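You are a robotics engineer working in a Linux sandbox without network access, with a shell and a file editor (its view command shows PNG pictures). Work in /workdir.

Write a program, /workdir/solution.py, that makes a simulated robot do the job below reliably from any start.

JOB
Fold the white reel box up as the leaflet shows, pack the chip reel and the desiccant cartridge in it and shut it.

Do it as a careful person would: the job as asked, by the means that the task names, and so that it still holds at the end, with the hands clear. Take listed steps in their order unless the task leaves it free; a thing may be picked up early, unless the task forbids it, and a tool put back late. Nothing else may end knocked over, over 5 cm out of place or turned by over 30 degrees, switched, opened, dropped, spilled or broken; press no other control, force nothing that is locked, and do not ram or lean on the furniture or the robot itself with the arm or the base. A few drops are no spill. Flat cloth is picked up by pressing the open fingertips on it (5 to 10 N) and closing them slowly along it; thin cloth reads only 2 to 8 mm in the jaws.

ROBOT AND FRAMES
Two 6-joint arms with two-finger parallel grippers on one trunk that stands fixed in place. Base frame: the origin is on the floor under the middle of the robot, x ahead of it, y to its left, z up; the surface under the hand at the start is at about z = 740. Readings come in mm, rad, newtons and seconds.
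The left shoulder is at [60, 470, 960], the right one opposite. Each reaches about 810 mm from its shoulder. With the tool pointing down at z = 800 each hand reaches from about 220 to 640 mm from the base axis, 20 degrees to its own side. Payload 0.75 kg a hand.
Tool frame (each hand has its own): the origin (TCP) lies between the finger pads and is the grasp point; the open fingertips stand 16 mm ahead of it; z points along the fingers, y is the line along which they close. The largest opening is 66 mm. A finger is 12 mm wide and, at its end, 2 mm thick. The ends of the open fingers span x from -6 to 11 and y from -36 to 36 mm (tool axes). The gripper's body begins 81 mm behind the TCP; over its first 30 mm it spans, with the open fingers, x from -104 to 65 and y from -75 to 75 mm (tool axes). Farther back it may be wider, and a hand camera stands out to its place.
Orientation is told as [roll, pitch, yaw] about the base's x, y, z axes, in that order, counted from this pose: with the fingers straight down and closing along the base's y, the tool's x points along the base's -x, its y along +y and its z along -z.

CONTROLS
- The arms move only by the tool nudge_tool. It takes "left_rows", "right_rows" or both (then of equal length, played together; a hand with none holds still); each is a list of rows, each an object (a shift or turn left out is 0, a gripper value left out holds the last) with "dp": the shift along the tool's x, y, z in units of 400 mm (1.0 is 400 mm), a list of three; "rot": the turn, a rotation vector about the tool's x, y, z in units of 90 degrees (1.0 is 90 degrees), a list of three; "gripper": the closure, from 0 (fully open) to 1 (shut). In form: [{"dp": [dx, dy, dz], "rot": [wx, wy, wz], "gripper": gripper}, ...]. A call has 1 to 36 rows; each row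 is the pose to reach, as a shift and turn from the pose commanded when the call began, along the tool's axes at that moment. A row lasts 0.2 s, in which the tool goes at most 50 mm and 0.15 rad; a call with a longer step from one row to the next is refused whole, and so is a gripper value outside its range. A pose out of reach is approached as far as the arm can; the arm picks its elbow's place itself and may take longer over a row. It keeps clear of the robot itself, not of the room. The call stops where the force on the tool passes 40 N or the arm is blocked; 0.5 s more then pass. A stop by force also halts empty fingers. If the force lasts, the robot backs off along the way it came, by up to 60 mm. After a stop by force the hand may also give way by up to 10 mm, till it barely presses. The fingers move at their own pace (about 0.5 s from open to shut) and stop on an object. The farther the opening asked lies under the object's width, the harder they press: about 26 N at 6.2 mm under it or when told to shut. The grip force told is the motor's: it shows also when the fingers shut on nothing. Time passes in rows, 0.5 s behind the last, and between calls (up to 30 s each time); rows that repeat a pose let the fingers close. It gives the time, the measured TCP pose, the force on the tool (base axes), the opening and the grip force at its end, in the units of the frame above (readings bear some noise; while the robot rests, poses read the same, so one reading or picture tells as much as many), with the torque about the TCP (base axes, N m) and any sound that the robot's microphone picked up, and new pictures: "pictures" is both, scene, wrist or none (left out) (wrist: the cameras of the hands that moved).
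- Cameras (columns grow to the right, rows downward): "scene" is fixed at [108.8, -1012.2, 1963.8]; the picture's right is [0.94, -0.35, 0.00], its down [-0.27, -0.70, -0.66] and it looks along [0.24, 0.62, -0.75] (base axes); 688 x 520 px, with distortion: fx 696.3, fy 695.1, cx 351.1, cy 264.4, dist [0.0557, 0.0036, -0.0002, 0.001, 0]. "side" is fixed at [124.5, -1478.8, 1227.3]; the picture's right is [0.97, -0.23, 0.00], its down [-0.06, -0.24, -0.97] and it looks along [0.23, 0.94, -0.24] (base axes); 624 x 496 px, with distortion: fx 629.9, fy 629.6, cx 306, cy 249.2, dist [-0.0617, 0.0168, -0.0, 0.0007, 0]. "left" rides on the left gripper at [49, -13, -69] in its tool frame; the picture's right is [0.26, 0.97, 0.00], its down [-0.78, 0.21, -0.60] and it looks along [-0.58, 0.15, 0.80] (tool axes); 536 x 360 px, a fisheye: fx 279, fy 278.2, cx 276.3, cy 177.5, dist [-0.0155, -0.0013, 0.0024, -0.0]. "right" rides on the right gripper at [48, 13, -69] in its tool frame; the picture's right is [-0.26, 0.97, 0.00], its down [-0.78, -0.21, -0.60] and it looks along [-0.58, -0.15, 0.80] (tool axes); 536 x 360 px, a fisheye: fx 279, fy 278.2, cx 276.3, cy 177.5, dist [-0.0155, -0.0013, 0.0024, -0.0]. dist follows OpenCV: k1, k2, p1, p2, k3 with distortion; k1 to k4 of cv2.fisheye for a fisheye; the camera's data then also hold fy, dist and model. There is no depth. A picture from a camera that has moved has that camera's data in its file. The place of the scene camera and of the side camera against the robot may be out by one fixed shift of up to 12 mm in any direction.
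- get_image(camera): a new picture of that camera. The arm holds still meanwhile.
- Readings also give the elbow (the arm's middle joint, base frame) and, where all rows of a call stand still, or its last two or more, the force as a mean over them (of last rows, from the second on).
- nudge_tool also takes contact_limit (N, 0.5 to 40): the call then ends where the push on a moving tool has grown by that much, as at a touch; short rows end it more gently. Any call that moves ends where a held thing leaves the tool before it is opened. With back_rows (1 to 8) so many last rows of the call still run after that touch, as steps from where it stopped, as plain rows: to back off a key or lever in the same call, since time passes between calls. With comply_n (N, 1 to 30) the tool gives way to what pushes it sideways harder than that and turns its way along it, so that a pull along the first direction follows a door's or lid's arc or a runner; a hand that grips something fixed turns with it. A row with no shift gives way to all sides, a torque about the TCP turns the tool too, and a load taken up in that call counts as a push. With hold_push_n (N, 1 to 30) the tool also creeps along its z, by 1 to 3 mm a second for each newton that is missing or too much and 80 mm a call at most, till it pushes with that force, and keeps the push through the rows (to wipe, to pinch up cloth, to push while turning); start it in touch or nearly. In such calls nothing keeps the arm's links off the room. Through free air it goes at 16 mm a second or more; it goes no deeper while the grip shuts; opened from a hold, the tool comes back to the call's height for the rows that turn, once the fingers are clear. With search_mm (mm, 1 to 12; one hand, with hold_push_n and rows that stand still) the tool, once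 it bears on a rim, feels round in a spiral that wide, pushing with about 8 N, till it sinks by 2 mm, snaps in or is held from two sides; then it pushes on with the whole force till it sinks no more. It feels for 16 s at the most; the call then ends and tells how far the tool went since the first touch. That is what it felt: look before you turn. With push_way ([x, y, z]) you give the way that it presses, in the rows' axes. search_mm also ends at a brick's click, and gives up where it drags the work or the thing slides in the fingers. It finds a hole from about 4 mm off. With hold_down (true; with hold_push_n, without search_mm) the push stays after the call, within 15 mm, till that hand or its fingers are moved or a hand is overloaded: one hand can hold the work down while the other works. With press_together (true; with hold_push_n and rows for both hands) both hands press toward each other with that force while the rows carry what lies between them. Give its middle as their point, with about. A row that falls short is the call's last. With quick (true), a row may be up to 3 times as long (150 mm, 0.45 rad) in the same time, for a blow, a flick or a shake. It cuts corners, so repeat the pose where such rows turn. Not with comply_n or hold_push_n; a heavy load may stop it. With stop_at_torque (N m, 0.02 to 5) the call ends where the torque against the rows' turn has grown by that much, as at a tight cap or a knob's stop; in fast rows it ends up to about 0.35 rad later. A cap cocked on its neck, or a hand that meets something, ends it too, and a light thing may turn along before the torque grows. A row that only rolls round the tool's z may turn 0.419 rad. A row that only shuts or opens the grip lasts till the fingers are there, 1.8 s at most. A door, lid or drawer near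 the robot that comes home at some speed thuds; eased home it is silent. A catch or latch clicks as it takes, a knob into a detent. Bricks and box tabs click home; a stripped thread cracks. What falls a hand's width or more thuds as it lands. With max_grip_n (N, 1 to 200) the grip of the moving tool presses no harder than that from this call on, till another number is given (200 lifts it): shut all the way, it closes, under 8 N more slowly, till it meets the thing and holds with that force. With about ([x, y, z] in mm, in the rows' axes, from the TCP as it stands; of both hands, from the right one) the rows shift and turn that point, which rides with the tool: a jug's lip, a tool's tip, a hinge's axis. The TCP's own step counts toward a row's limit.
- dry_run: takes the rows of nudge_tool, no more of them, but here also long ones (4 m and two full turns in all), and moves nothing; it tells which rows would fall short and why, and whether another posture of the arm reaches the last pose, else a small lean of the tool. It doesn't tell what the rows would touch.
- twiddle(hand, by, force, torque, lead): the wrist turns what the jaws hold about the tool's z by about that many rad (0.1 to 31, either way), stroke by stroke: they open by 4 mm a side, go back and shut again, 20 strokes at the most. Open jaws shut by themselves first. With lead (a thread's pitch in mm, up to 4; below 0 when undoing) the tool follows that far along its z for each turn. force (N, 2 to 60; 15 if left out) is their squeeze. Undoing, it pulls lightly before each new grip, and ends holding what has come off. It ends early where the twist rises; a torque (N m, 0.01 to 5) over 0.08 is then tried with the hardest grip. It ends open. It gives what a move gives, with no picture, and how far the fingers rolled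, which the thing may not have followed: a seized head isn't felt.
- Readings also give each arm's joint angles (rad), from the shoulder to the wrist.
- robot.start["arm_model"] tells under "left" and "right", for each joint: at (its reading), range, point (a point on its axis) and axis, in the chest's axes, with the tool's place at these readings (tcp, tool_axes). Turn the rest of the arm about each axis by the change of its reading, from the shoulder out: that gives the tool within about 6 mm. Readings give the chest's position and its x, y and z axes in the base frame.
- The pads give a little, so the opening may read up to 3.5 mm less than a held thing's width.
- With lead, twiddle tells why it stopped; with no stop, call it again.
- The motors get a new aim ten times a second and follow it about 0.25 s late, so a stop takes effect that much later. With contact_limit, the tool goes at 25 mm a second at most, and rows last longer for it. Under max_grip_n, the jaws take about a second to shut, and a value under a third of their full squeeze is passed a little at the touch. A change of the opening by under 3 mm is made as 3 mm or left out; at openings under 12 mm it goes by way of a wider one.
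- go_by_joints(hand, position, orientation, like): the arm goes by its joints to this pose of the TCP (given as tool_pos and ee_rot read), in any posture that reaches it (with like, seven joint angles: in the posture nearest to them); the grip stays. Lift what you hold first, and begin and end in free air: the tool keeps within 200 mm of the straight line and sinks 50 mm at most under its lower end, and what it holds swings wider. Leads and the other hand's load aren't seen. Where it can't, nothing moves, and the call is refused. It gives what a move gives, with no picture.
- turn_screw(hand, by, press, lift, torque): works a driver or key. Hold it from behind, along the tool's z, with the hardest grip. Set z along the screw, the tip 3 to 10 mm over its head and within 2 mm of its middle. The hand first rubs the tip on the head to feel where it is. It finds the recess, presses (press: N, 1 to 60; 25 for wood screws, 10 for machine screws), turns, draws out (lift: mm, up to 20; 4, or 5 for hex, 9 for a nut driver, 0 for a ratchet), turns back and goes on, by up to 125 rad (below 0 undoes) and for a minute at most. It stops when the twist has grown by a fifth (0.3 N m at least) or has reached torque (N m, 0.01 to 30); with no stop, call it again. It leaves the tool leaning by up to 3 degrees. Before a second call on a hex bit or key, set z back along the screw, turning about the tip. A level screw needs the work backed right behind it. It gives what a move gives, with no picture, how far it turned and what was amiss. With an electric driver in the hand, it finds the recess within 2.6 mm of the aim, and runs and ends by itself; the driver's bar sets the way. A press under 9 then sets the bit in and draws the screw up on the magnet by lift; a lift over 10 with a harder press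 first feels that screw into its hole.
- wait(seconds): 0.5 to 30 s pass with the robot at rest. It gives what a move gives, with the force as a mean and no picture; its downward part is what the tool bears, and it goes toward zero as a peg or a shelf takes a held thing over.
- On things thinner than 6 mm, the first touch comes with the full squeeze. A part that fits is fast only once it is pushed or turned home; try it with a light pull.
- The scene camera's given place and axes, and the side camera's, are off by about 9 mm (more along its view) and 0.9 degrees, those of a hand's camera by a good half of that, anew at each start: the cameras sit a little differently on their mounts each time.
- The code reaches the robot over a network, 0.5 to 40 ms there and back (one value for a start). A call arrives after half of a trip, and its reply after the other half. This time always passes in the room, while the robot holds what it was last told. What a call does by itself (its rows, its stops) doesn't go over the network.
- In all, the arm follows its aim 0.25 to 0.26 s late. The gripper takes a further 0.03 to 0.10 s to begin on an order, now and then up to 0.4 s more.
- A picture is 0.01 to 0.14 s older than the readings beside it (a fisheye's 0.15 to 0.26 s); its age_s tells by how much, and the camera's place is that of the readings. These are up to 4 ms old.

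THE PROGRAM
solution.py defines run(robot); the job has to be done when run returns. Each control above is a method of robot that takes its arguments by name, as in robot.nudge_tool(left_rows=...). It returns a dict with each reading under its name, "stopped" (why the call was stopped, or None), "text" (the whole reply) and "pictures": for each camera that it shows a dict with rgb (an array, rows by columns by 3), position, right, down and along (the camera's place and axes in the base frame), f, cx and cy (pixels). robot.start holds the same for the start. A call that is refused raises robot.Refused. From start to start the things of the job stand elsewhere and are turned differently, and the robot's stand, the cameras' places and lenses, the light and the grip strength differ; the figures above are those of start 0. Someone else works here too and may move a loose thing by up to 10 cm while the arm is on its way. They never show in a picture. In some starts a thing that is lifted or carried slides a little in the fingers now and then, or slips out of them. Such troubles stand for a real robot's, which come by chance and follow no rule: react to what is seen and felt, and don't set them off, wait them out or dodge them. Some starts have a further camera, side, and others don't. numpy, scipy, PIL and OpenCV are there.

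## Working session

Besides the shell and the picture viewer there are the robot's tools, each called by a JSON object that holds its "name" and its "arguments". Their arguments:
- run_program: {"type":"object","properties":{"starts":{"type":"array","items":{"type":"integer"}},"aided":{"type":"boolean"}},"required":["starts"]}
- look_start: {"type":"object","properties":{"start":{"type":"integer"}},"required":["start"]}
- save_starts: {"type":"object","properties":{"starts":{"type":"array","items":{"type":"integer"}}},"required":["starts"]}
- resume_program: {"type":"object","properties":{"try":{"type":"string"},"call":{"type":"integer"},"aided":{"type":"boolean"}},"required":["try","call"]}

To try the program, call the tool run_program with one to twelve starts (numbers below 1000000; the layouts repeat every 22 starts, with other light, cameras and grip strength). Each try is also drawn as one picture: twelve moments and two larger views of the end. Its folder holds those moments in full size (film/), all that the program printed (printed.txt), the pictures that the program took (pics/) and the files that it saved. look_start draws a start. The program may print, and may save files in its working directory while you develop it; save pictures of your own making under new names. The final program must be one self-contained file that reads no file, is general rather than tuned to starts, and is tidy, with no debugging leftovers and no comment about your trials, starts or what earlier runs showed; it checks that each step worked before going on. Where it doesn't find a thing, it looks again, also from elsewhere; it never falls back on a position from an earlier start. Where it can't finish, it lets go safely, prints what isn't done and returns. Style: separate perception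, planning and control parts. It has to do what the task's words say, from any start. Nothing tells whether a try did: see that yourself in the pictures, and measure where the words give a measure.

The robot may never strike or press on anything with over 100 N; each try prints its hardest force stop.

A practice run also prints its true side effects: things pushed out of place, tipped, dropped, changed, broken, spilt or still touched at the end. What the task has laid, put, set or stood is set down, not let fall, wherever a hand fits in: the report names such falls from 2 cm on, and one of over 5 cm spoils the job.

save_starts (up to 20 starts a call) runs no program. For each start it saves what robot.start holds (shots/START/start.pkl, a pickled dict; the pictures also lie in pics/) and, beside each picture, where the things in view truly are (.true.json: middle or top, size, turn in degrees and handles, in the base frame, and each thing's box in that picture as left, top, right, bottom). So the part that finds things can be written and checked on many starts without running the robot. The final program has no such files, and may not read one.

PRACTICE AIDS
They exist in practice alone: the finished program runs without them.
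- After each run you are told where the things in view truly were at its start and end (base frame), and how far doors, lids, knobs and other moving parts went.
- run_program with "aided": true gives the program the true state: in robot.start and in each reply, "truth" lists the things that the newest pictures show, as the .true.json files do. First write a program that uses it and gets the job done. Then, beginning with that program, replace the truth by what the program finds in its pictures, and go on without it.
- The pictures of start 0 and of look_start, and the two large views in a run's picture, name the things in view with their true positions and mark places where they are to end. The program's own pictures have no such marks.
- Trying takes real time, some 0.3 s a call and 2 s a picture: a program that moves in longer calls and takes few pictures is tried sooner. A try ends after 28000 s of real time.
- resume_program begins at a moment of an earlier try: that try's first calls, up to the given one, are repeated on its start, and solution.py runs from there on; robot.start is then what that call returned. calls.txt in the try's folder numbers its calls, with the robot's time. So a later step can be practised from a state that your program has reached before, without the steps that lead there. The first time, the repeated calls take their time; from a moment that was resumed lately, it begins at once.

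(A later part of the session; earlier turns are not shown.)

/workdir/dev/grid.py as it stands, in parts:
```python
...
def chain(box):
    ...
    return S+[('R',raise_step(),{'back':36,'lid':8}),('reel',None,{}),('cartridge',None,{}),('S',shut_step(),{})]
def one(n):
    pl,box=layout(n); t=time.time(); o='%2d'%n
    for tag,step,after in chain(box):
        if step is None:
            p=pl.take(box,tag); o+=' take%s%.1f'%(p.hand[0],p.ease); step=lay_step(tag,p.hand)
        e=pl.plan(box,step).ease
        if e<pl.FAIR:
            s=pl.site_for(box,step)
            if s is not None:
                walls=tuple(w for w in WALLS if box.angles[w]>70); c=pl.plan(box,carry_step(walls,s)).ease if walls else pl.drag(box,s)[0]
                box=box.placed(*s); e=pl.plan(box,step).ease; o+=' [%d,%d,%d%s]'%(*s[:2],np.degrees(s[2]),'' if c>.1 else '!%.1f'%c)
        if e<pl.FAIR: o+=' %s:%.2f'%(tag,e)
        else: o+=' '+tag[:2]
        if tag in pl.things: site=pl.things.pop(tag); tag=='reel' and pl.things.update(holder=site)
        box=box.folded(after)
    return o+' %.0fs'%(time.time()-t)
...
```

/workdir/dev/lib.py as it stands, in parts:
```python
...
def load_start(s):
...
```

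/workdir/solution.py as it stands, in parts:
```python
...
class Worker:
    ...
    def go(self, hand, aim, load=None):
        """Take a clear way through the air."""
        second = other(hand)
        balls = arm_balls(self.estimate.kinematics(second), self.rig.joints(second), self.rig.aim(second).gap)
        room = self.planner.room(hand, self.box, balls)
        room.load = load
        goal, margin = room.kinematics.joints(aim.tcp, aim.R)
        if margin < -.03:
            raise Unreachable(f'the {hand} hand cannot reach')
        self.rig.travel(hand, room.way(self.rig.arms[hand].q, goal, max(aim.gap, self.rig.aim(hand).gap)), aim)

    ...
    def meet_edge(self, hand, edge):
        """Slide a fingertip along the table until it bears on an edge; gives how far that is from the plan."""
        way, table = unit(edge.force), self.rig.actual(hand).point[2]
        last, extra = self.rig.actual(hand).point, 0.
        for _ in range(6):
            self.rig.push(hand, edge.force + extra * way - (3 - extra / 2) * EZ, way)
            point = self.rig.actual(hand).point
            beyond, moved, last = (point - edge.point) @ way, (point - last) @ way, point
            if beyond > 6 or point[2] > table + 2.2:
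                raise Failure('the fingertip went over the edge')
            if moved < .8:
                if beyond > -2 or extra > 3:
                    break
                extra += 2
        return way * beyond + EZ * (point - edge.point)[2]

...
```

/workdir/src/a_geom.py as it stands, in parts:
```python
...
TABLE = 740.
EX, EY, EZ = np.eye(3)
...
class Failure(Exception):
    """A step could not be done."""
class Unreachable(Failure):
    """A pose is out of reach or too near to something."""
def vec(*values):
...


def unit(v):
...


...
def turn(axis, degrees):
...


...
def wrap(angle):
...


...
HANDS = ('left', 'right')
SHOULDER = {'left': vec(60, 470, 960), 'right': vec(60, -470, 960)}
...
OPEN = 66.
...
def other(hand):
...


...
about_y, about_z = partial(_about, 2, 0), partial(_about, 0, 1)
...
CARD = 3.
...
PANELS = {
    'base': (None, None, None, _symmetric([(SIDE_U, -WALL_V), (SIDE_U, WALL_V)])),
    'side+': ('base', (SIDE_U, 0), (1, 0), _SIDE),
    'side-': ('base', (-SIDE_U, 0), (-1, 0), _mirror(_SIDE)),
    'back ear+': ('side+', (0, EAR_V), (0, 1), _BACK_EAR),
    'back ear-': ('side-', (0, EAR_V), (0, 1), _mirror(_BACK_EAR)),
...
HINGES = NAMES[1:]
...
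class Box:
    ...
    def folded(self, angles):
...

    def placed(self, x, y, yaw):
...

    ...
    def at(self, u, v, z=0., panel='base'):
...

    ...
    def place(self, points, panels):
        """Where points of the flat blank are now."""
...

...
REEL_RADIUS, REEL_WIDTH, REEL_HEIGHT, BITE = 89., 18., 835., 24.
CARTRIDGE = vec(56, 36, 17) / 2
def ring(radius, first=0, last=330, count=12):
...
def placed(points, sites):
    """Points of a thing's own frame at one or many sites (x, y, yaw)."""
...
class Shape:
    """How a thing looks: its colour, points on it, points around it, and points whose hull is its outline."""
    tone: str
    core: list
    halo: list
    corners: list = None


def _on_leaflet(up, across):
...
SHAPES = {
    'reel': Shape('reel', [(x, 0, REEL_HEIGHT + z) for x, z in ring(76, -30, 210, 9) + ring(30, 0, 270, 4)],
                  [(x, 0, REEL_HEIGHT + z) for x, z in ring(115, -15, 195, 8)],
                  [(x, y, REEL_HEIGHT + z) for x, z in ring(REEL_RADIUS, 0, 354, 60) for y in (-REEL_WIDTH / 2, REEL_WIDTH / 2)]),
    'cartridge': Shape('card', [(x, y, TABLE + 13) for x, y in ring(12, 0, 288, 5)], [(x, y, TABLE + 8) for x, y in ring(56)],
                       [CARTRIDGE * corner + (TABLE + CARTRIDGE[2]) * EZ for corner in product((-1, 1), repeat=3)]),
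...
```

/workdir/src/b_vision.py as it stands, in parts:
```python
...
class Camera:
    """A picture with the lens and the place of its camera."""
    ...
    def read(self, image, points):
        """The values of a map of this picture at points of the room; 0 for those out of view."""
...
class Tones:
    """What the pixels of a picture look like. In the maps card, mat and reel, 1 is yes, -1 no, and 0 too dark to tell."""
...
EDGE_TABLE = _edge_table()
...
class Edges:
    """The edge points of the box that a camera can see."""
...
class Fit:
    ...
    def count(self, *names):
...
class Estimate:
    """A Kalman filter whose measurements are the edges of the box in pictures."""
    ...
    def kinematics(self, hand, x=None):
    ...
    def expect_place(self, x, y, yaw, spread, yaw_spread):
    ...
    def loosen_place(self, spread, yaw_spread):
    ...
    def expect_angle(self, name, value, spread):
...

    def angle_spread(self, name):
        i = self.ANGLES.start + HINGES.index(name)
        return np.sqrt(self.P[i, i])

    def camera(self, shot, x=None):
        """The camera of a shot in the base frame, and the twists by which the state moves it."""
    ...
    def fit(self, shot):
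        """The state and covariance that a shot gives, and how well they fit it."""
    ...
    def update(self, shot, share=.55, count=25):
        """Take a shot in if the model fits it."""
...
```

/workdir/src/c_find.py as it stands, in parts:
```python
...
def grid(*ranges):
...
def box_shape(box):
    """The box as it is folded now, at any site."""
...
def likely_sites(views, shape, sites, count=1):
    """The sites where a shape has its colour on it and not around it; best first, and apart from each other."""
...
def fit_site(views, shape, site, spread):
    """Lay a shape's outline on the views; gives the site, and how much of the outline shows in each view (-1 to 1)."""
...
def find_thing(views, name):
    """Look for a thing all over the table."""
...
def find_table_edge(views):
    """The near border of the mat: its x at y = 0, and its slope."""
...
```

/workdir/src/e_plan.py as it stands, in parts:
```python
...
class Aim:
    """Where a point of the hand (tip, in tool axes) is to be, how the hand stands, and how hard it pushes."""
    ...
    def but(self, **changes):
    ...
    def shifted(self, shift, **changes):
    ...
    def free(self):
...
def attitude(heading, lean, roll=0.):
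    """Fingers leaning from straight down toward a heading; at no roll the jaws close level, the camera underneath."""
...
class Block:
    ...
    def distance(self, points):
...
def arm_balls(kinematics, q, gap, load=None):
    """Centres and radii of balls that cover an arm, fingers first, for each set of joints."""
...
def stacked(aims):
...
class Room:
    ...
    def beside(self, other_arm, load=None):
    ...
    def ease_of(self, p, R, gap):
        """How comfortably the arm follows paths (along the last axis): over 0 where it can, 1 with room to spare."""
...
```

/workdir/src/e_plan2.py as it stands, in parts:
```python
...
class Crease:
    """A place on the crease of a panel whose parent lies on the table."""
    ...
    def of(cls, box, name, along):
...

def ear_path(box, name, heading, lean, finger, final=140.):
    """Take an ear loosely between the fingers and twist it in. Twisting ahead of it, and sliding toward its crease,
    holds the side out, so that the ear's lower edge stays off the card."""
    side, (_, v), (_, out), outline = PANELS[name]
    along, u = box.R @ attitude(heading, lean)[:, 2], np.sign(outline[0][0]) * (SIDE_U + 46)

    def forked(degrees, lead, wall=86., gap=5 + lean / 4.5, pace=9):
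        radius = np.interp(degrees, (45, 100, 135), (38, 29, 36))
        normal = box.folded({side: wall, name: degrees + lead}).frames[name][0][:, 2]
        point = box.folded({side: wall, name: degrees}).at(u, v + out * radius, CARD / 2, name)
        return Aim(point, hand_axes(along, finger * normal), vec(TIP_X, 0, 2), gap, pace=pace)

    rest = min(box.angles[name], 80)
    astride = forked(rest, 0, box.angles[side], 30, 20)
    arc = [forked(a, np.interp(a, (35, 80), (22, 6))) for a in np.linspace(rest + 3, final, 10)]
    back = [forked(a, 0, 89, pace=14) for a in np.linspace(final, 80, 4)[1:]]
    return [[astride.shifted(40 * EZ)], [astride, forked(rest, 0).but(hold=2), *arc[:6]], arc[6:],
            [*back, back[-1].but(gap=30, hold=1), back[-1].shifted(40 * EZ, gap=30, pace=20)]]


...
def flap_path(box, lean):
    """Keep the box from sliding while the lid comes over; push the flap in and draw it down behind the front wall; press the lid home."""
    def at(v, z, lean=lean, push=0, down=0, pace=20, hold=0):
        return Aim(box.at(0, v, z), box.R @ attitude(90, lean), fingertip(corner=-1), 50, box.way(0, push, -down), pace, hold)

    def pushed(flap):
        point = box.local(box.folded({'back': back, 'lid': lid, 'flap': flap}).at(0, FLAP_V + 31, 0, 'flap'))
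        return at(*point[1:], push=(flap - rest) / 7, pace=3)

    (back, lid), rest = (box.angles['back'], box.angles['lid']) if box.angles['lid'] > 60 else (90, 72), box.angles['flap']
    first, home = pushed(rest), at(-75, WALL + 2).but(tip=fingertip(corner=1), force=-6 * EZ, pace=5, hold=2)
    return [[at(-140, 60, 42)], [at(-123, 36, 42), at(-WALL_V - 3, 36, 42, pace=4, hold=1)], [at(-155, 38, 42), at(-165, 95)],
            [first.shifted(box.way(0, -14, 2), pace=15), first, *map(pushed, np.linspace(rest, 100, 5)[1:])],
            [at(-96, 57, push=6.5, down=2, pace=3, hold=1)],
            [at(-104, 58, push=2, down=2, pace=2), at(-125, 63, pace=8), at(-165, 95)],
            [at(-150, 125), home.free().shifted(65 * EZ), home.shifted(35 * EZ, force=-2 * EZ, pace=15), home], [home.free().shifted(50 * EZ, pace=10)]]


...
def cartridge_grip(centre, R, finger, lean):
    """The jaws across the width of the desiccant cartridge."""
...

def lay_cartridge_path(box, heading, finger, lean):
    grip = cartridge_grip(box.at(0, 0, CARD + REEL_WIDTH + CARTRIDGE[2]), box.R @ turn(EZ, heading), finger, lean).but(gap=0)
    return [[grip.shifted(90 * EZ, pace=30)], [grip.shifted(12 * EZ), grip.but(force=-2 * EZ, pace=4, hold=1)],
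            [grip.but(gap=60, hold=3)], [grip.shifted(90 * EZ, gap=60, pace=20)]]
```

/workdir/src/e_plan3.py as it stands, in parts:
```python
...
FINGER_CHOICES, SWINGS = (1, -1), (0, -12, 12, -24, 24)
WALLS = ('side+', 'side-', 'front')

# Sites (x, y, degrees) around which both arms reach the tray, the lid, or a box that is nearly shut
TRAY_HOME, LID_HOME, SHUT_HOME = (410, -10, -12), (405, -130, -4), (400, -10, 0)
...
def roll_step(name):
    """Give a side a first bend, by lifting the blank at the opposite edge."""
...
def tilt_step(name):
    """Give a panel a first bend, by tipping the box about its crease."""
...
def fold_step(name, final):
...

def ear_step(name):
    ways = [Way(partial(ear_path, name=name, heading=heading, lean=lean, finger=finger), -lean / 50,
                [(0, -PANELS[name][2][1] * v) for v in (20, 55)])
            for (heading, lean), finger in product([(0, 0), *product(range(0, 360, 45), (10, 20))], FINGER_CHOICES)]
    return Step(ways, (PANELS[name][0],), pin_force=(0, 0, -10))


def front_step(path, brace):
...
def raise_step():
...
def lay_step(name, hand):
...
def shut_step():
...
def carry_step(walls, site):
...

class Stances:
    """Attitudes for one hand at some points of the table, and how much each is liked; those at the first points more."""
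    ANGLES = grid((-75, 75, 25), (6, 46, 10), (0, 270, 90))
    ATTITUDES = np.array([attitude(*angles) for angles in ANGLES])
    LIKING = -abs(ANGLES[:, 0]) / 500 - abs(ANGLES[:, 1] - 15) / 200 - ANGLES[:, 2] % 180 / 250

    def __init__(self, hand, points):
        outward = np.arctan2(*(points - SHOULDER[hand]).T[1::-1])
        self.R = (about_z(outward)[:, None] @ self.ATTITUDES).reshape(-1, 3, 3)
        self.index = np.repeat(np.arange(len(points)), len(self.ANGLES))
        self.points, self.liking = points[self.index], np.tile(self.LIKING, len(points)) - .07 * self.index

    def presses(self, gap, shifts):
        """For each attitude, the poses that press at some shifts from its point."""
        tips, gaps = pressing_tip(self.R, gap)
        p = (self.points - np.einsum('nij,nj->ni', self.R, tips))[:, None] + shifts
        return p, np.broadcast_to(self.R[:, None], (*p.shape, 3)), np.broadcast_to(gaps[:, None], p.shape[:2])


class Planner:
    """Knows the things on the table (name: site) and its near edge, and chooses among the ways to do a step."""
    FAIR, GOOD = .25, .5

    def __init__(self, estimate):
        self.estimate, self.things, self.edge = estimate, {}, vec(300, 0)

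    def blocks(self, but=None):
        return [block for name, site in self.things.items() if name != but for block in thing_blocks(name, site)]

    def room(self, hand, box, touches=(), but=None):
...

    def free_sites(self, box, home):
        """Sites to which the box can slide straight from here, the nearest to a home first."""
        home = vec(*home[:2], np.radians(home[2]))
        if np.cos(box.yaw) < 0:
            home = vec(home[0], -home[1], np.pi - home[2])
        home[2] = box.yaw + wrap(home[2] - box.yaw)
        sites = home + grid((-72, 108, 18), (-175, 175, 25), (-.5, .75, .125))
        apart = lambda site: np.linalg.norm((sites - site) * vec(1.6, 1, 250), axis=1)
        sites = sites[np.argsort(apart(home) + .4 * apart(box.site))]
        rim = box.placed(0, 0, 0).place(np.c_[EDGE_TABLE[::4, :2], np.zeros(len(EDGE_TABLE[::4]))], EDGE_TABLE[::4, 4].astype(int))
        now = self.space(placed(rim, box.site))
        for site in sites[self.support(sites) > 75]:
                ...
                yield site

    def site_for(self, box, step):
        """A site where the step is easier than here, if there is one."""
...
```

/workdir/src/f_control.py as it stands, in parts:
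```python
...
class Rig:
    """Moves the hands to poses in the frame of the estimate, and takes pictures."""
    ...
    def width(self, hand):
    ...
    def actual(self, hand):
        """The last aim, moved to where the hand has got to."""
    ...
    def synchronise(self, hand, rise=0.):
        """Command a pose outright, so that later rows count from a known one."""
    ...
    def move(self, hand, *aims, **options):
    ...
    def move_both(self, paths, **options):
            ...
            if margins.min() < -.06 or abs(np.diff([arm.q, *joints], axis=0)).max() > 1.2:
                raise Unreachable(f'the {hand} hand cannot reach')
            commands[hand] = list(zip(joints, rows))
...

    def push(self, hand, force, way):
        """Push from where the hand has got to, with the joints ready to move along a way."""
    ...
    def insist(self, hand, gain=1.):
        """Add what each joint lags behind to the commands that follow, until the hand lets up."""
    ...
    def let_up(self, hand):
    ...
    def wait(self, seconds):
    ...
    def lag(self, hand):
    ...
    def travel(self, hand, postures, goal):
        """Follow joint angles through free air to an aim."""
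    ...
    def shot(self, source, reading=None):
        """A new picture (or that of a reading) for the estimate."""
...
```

```bash
cd /workdir && timeout 570 python3 dev/grid.py "[n for n in range(22) if n not in (17,0,2,13)]"
```

```text
 1 [428,-35,16] r f t [410,-10,16] f e e e e [392,40,9] T [410,-60,9] c k t+ f+ [387,-130,-3] t- f- tp fp R taker1.0 re takel1.0 [400,-10,0] ca S 15s
 3 [428,-35,16] r f t [410,-35,16] f e e e e [338,40,2] T [392,-85,9] c k t+ f+ [405,-155,-4] t- f- tp fp R taker1.0 re takel1.0 [400,-10,0] ca S 17s
 4 [428,-60,-4] r [410,-35,-4] f t f e e e e T [392,-60,2] c k t+ f+ t- [405,-155,-11] f- tp fp R taker1.0 re takel1.0 [400,-10,0] ca S 10s
 5 [428,-35,-12] r f t f e e e e T c k t+ [387,-130,-4] f+ t- f- tp fp R taker1.0 re takel1.0 [400,-10,0] ca S 5s
 6 [446,-10,-11] r f t f e e e e T c k t+ [405,-105,-3] f+ t- f- tp fp R taker1.0 re takel0.9 [400,-10,0] ca S 4s
 7 r f t [428,-10,9!0.1] f e e e e [410,15,2] T [410,-35,2] c k t+ [405,-105,3] f+ t- [405,-155,-4] f- tp fp R taker1.0 re takel1.0 [400,-10,0] ca S 15s
 8 [482,40,9] r:0.07 [410,-10,-12] f [446,15,9!-0.0] t f e e e e T [428,-35,-12] c k t+ [405,-105,-3] f+ [423,-130,-3] t- f- tp fp R taker1.0 re takel1.0 [400,-10,0] ca S 20s
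 9 r:-0.13 [374,-85,2] f t [428,-110,9] f e e e e [392,-10,9] T [356,-85,16] c k [405,-130,-3] t+ f+ t- f- tp fp R taker1.0 re takel1.0 [400,-10,0] ca S 14s
10 [428,-85,-12] r f t [428,-60,-26] f [392,-60,-11] e e e e T [392,-60,-19] c k t+ [387,-130,-4] f+ t- f- tp fp R taker1.0 re takel1.0 [400,-10,0] ca S 8s
11 [428,-10,-11] r f t f e e e e T [392,-35,-19] c [410,-10,-11] k t+ [387,-130,-4] f+ t- f- tp fp R taker1.0 re takel0.6 [400,-10,0] ca S 12s
12 r:-inf f [392,-35,16] t [410,15,23] f e e e e T:-inf [338,-85,2] c [356,-60,9] k [405,-155,3] t+ f+ t- [369,-155,-11] f- tp fp R taker1.0 re takel1.0 [400,-10,0] ca S 22s
14 [428,-135,2] r [392,-35,-4] f [392,15,-11] t [428,65,-11] f e e e e T [410,-35,2] c k t+ [405,-105,3] f+ t- [405,-155,-4] f- tp fp R taker1.0 re takel0.2 [400,-10,0] ca S 14s
15 [446,-60,-4] r f t f e e e e T c k t+ [405,-130,3] f+ [405,-130,-4] t- f- tp fp R taker1.0 re takel0.9 [400,-10,0] ca S 6s
16 [446,-60,-19] r f t f [392,-35,-19] e e e e T c k t+ [423,-155,3] f+ [423,-130,-4] t- f- tp fp R taker1.0 re takel1.0 [400,-10,0] ca S 6s
18 [428,-85,2] r [392,-85,-4] f [410,-85,2] t [392,-35,30!-inf] f:0.23 e e e e [338,-135,-19] T c [338,-60,-11] k [405,-130,-4] t+ [387,-130,-4] f+ t- f- tp fp R taker1.0 re takel0.9 [400,-10,0] ca S 13s
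19 [428,-35,-12] r f t f e e e e T c k t+ [387,-130,-3] f+ t- f- tp fp R taker1.0 re takel1.0 [400,-10,0] ca S 4s
20 [428,-110,-12] r f t [428,-60,-26] f [356,-85,-26] e:0.25 e e [392,-60,-26] e T c k [369,-205,-3] t+ f+ [405,-130,-3] t- f- tp fp [423,-205,10] R taker1.0 re takel0.9 [400,-10,0] ca S 19s
21 [428,65,-4] r [392,-10,-12] f t [428,15,9] f e e e e T [428,-10,2] c:-0.03 [410,15,-4] k t+ [387,-105,-3] f+ t- f- tp fp R taker1.0 re takel1.0 [400,-10,0] ca S 22s
```

```bash
cd /workdir && cat > /tmp/t.py <<'E'
exec(open('/workdir/dev/lib.py').read())
F=pickle.load(open('/workdir/v/found.pkl','rb'))
for s in range(22):
    d,T=load_start(s); views=[(Camera(p),Tones(p['rgb'])) for p in d['pictures'].values()]
    ys=np.arange(-1100,1100,10.); P=np.stack(np.broadcast_arrays(np.arange(330,640,20.)[:,None],ys,TABLE),-1)
    m=sum(c.read(t.mat,P) for c,t in views); on=(m>.5).mean(0)>.35
    xs=np.arange(600,1400,10.); P=np.stack(np.broadcast_arrays(xs[:,None],np.arange(-500,500,20.),TABLE),-1); on2=(sum(c.read(t.mat,P) for c,t in views)>.5).mean(1)>.15
    print(s,'y %d..%d x<%d'%(ys[on].min(),ys[on].max(),xs[on2].max()),'cart',T['desiccant cartridge']['centre'][1],end=' | ')
E
python3 /tmp/t.py; echo; sed -i 's/    pl,box=layout(n); t=time.time()/    pl,box=layout(n); pl.things["cartridge"]=vec(450,max(560,pl.things["cartridge"][1]),0) if PARK else pl.things["cartridge"]; t=time.time()/; s/^def one(n):/PARK=len(sys.argv)>2\ndef one(n):/' dev/grid.py;  timeout 570 python3 dev/grid.py "[1,3,7,8,9,12,14,18,20,21]" park
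```

```text
0 y -740..580 x<940 cart 379.0 | 1 y -730..660 x<950 cart 283.0 | 2 y -580..750 x<1080 cart 492.0 | 3 y -720..600 x<990 cart 311.0 | 4 y -690..670 x<960 cart 426.0 | 5 y -680..700 x<1010 cart 446.0 | 6 y -710..680 x<880 cart 480.0 | 7 y -870..600 x<970 cart 326.0 | 8 y -650..720 x<910 cart 498.0 | 9 y -750..600 x<910 cart 332.0 | 10 y -590..650 x<960 cart 396.0 | 11 y -620..750 x<980 cart 555.0 | 12 y -610..740 x<930 cart 321.0 | 13 y -660..780 x<1120 cart 600.0 | 14 y -760..570 x<930 cart 421.0 | 15 y -720..620 x<1000 cart 442.0 | 16 y -730..600 x<1020 cart 383.0 | 17 y -620..710 x<950 cart 518.0 | 18 y -690..600 x<940 cart 386.0 | 19 y -670..660 x<1000 cart 452.0 | 20 y -840..590 x<940 cart 370.0 | 21 y -640..690 x<980 cart 547.0 | 
 1 [392,-35,-19] r f t [428,-10,-12] f e e e e T [428,-10,-19] c k [405,-130,-3] t+ f+ t- f- tp fp R taker1.0 re takel0.9 [400,-10,0] ca S 7s
 3 [428,-10,-11] r f t f e e e e T [428,-10,-19] c k [405,-130,-4] t+ f+ t- f- tp fp R taker1.0 re takel0.9 [400,-10,0] ca S 6s
 7 r f t [428,-10,-11] f e e e e T [428,-10,-19] c k [405,-130,-4] t+ f+ t- f- tp fp R taker1.0 re takel0.9 [400,-10,0] ca S 6s
 8 [464,65,16] r f t f e e [410,-10,-12] e e T [428,-35,-12] c k t+ [405,-105,-3] f+ [423,-130,-3] t- f- tp fp R taker1.0 re takel0.9 [400,-10,0] ca S 11s
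 9 [392,90,-26] r f t [428,65,-12] f e e e e T [410,-60,-12] c k t+ [387,-130,-3] f+ t- f- tp fp R taker1.0 re takel0.9 [400,-10,0] ca S 13s
12 [428,-10,9] r [392,15,2] f t [428,-10,9] f e e e e [410,15,2] T [410,-35,2] c k t+ [405,-105,3] f+ t- [369,-155,-11] f- tp fp R taker1.0 re takel0.9 [400,-10,0] ca S 15s
14 [428,-135,2] r [392,-35,-4] f [392,15,-11] t [428,65,-11] f e e e e T [410,-35,2] c k t+ [405,-105,3] f+ t- [405,-155,-4] f- tp fp R taker1.0 re takel0.9 [400,-10,0] ca S 16s
18 [428,-60,2] r [392,-10,-4] f t [428,-10,9] f e e e e [410,15,2] T [428,-35,2] c k t+ [405,-105,3] f+ t- [405,-155,-11] f- tp fp R taker1.0 re takel0.9 [400,-10,0] ca S 15s
20 [428,-35,-12] r f t f e e e e T c k t+ [387,-130,-3] f+ t- f- tp fp R taker1.0 re takel0.9 [400,-10,0] ca S 4s
21 [428,65,-4] r [392,-10,-12] f t [428,15,9] f e e e e T [428,-10,2] c:-0.03 [410,15,-4] k t+ [387,-105,-3] f+ t- f- tp fp R taker1.0 re takel0.9 [400,-10,0] ca S 22s
```

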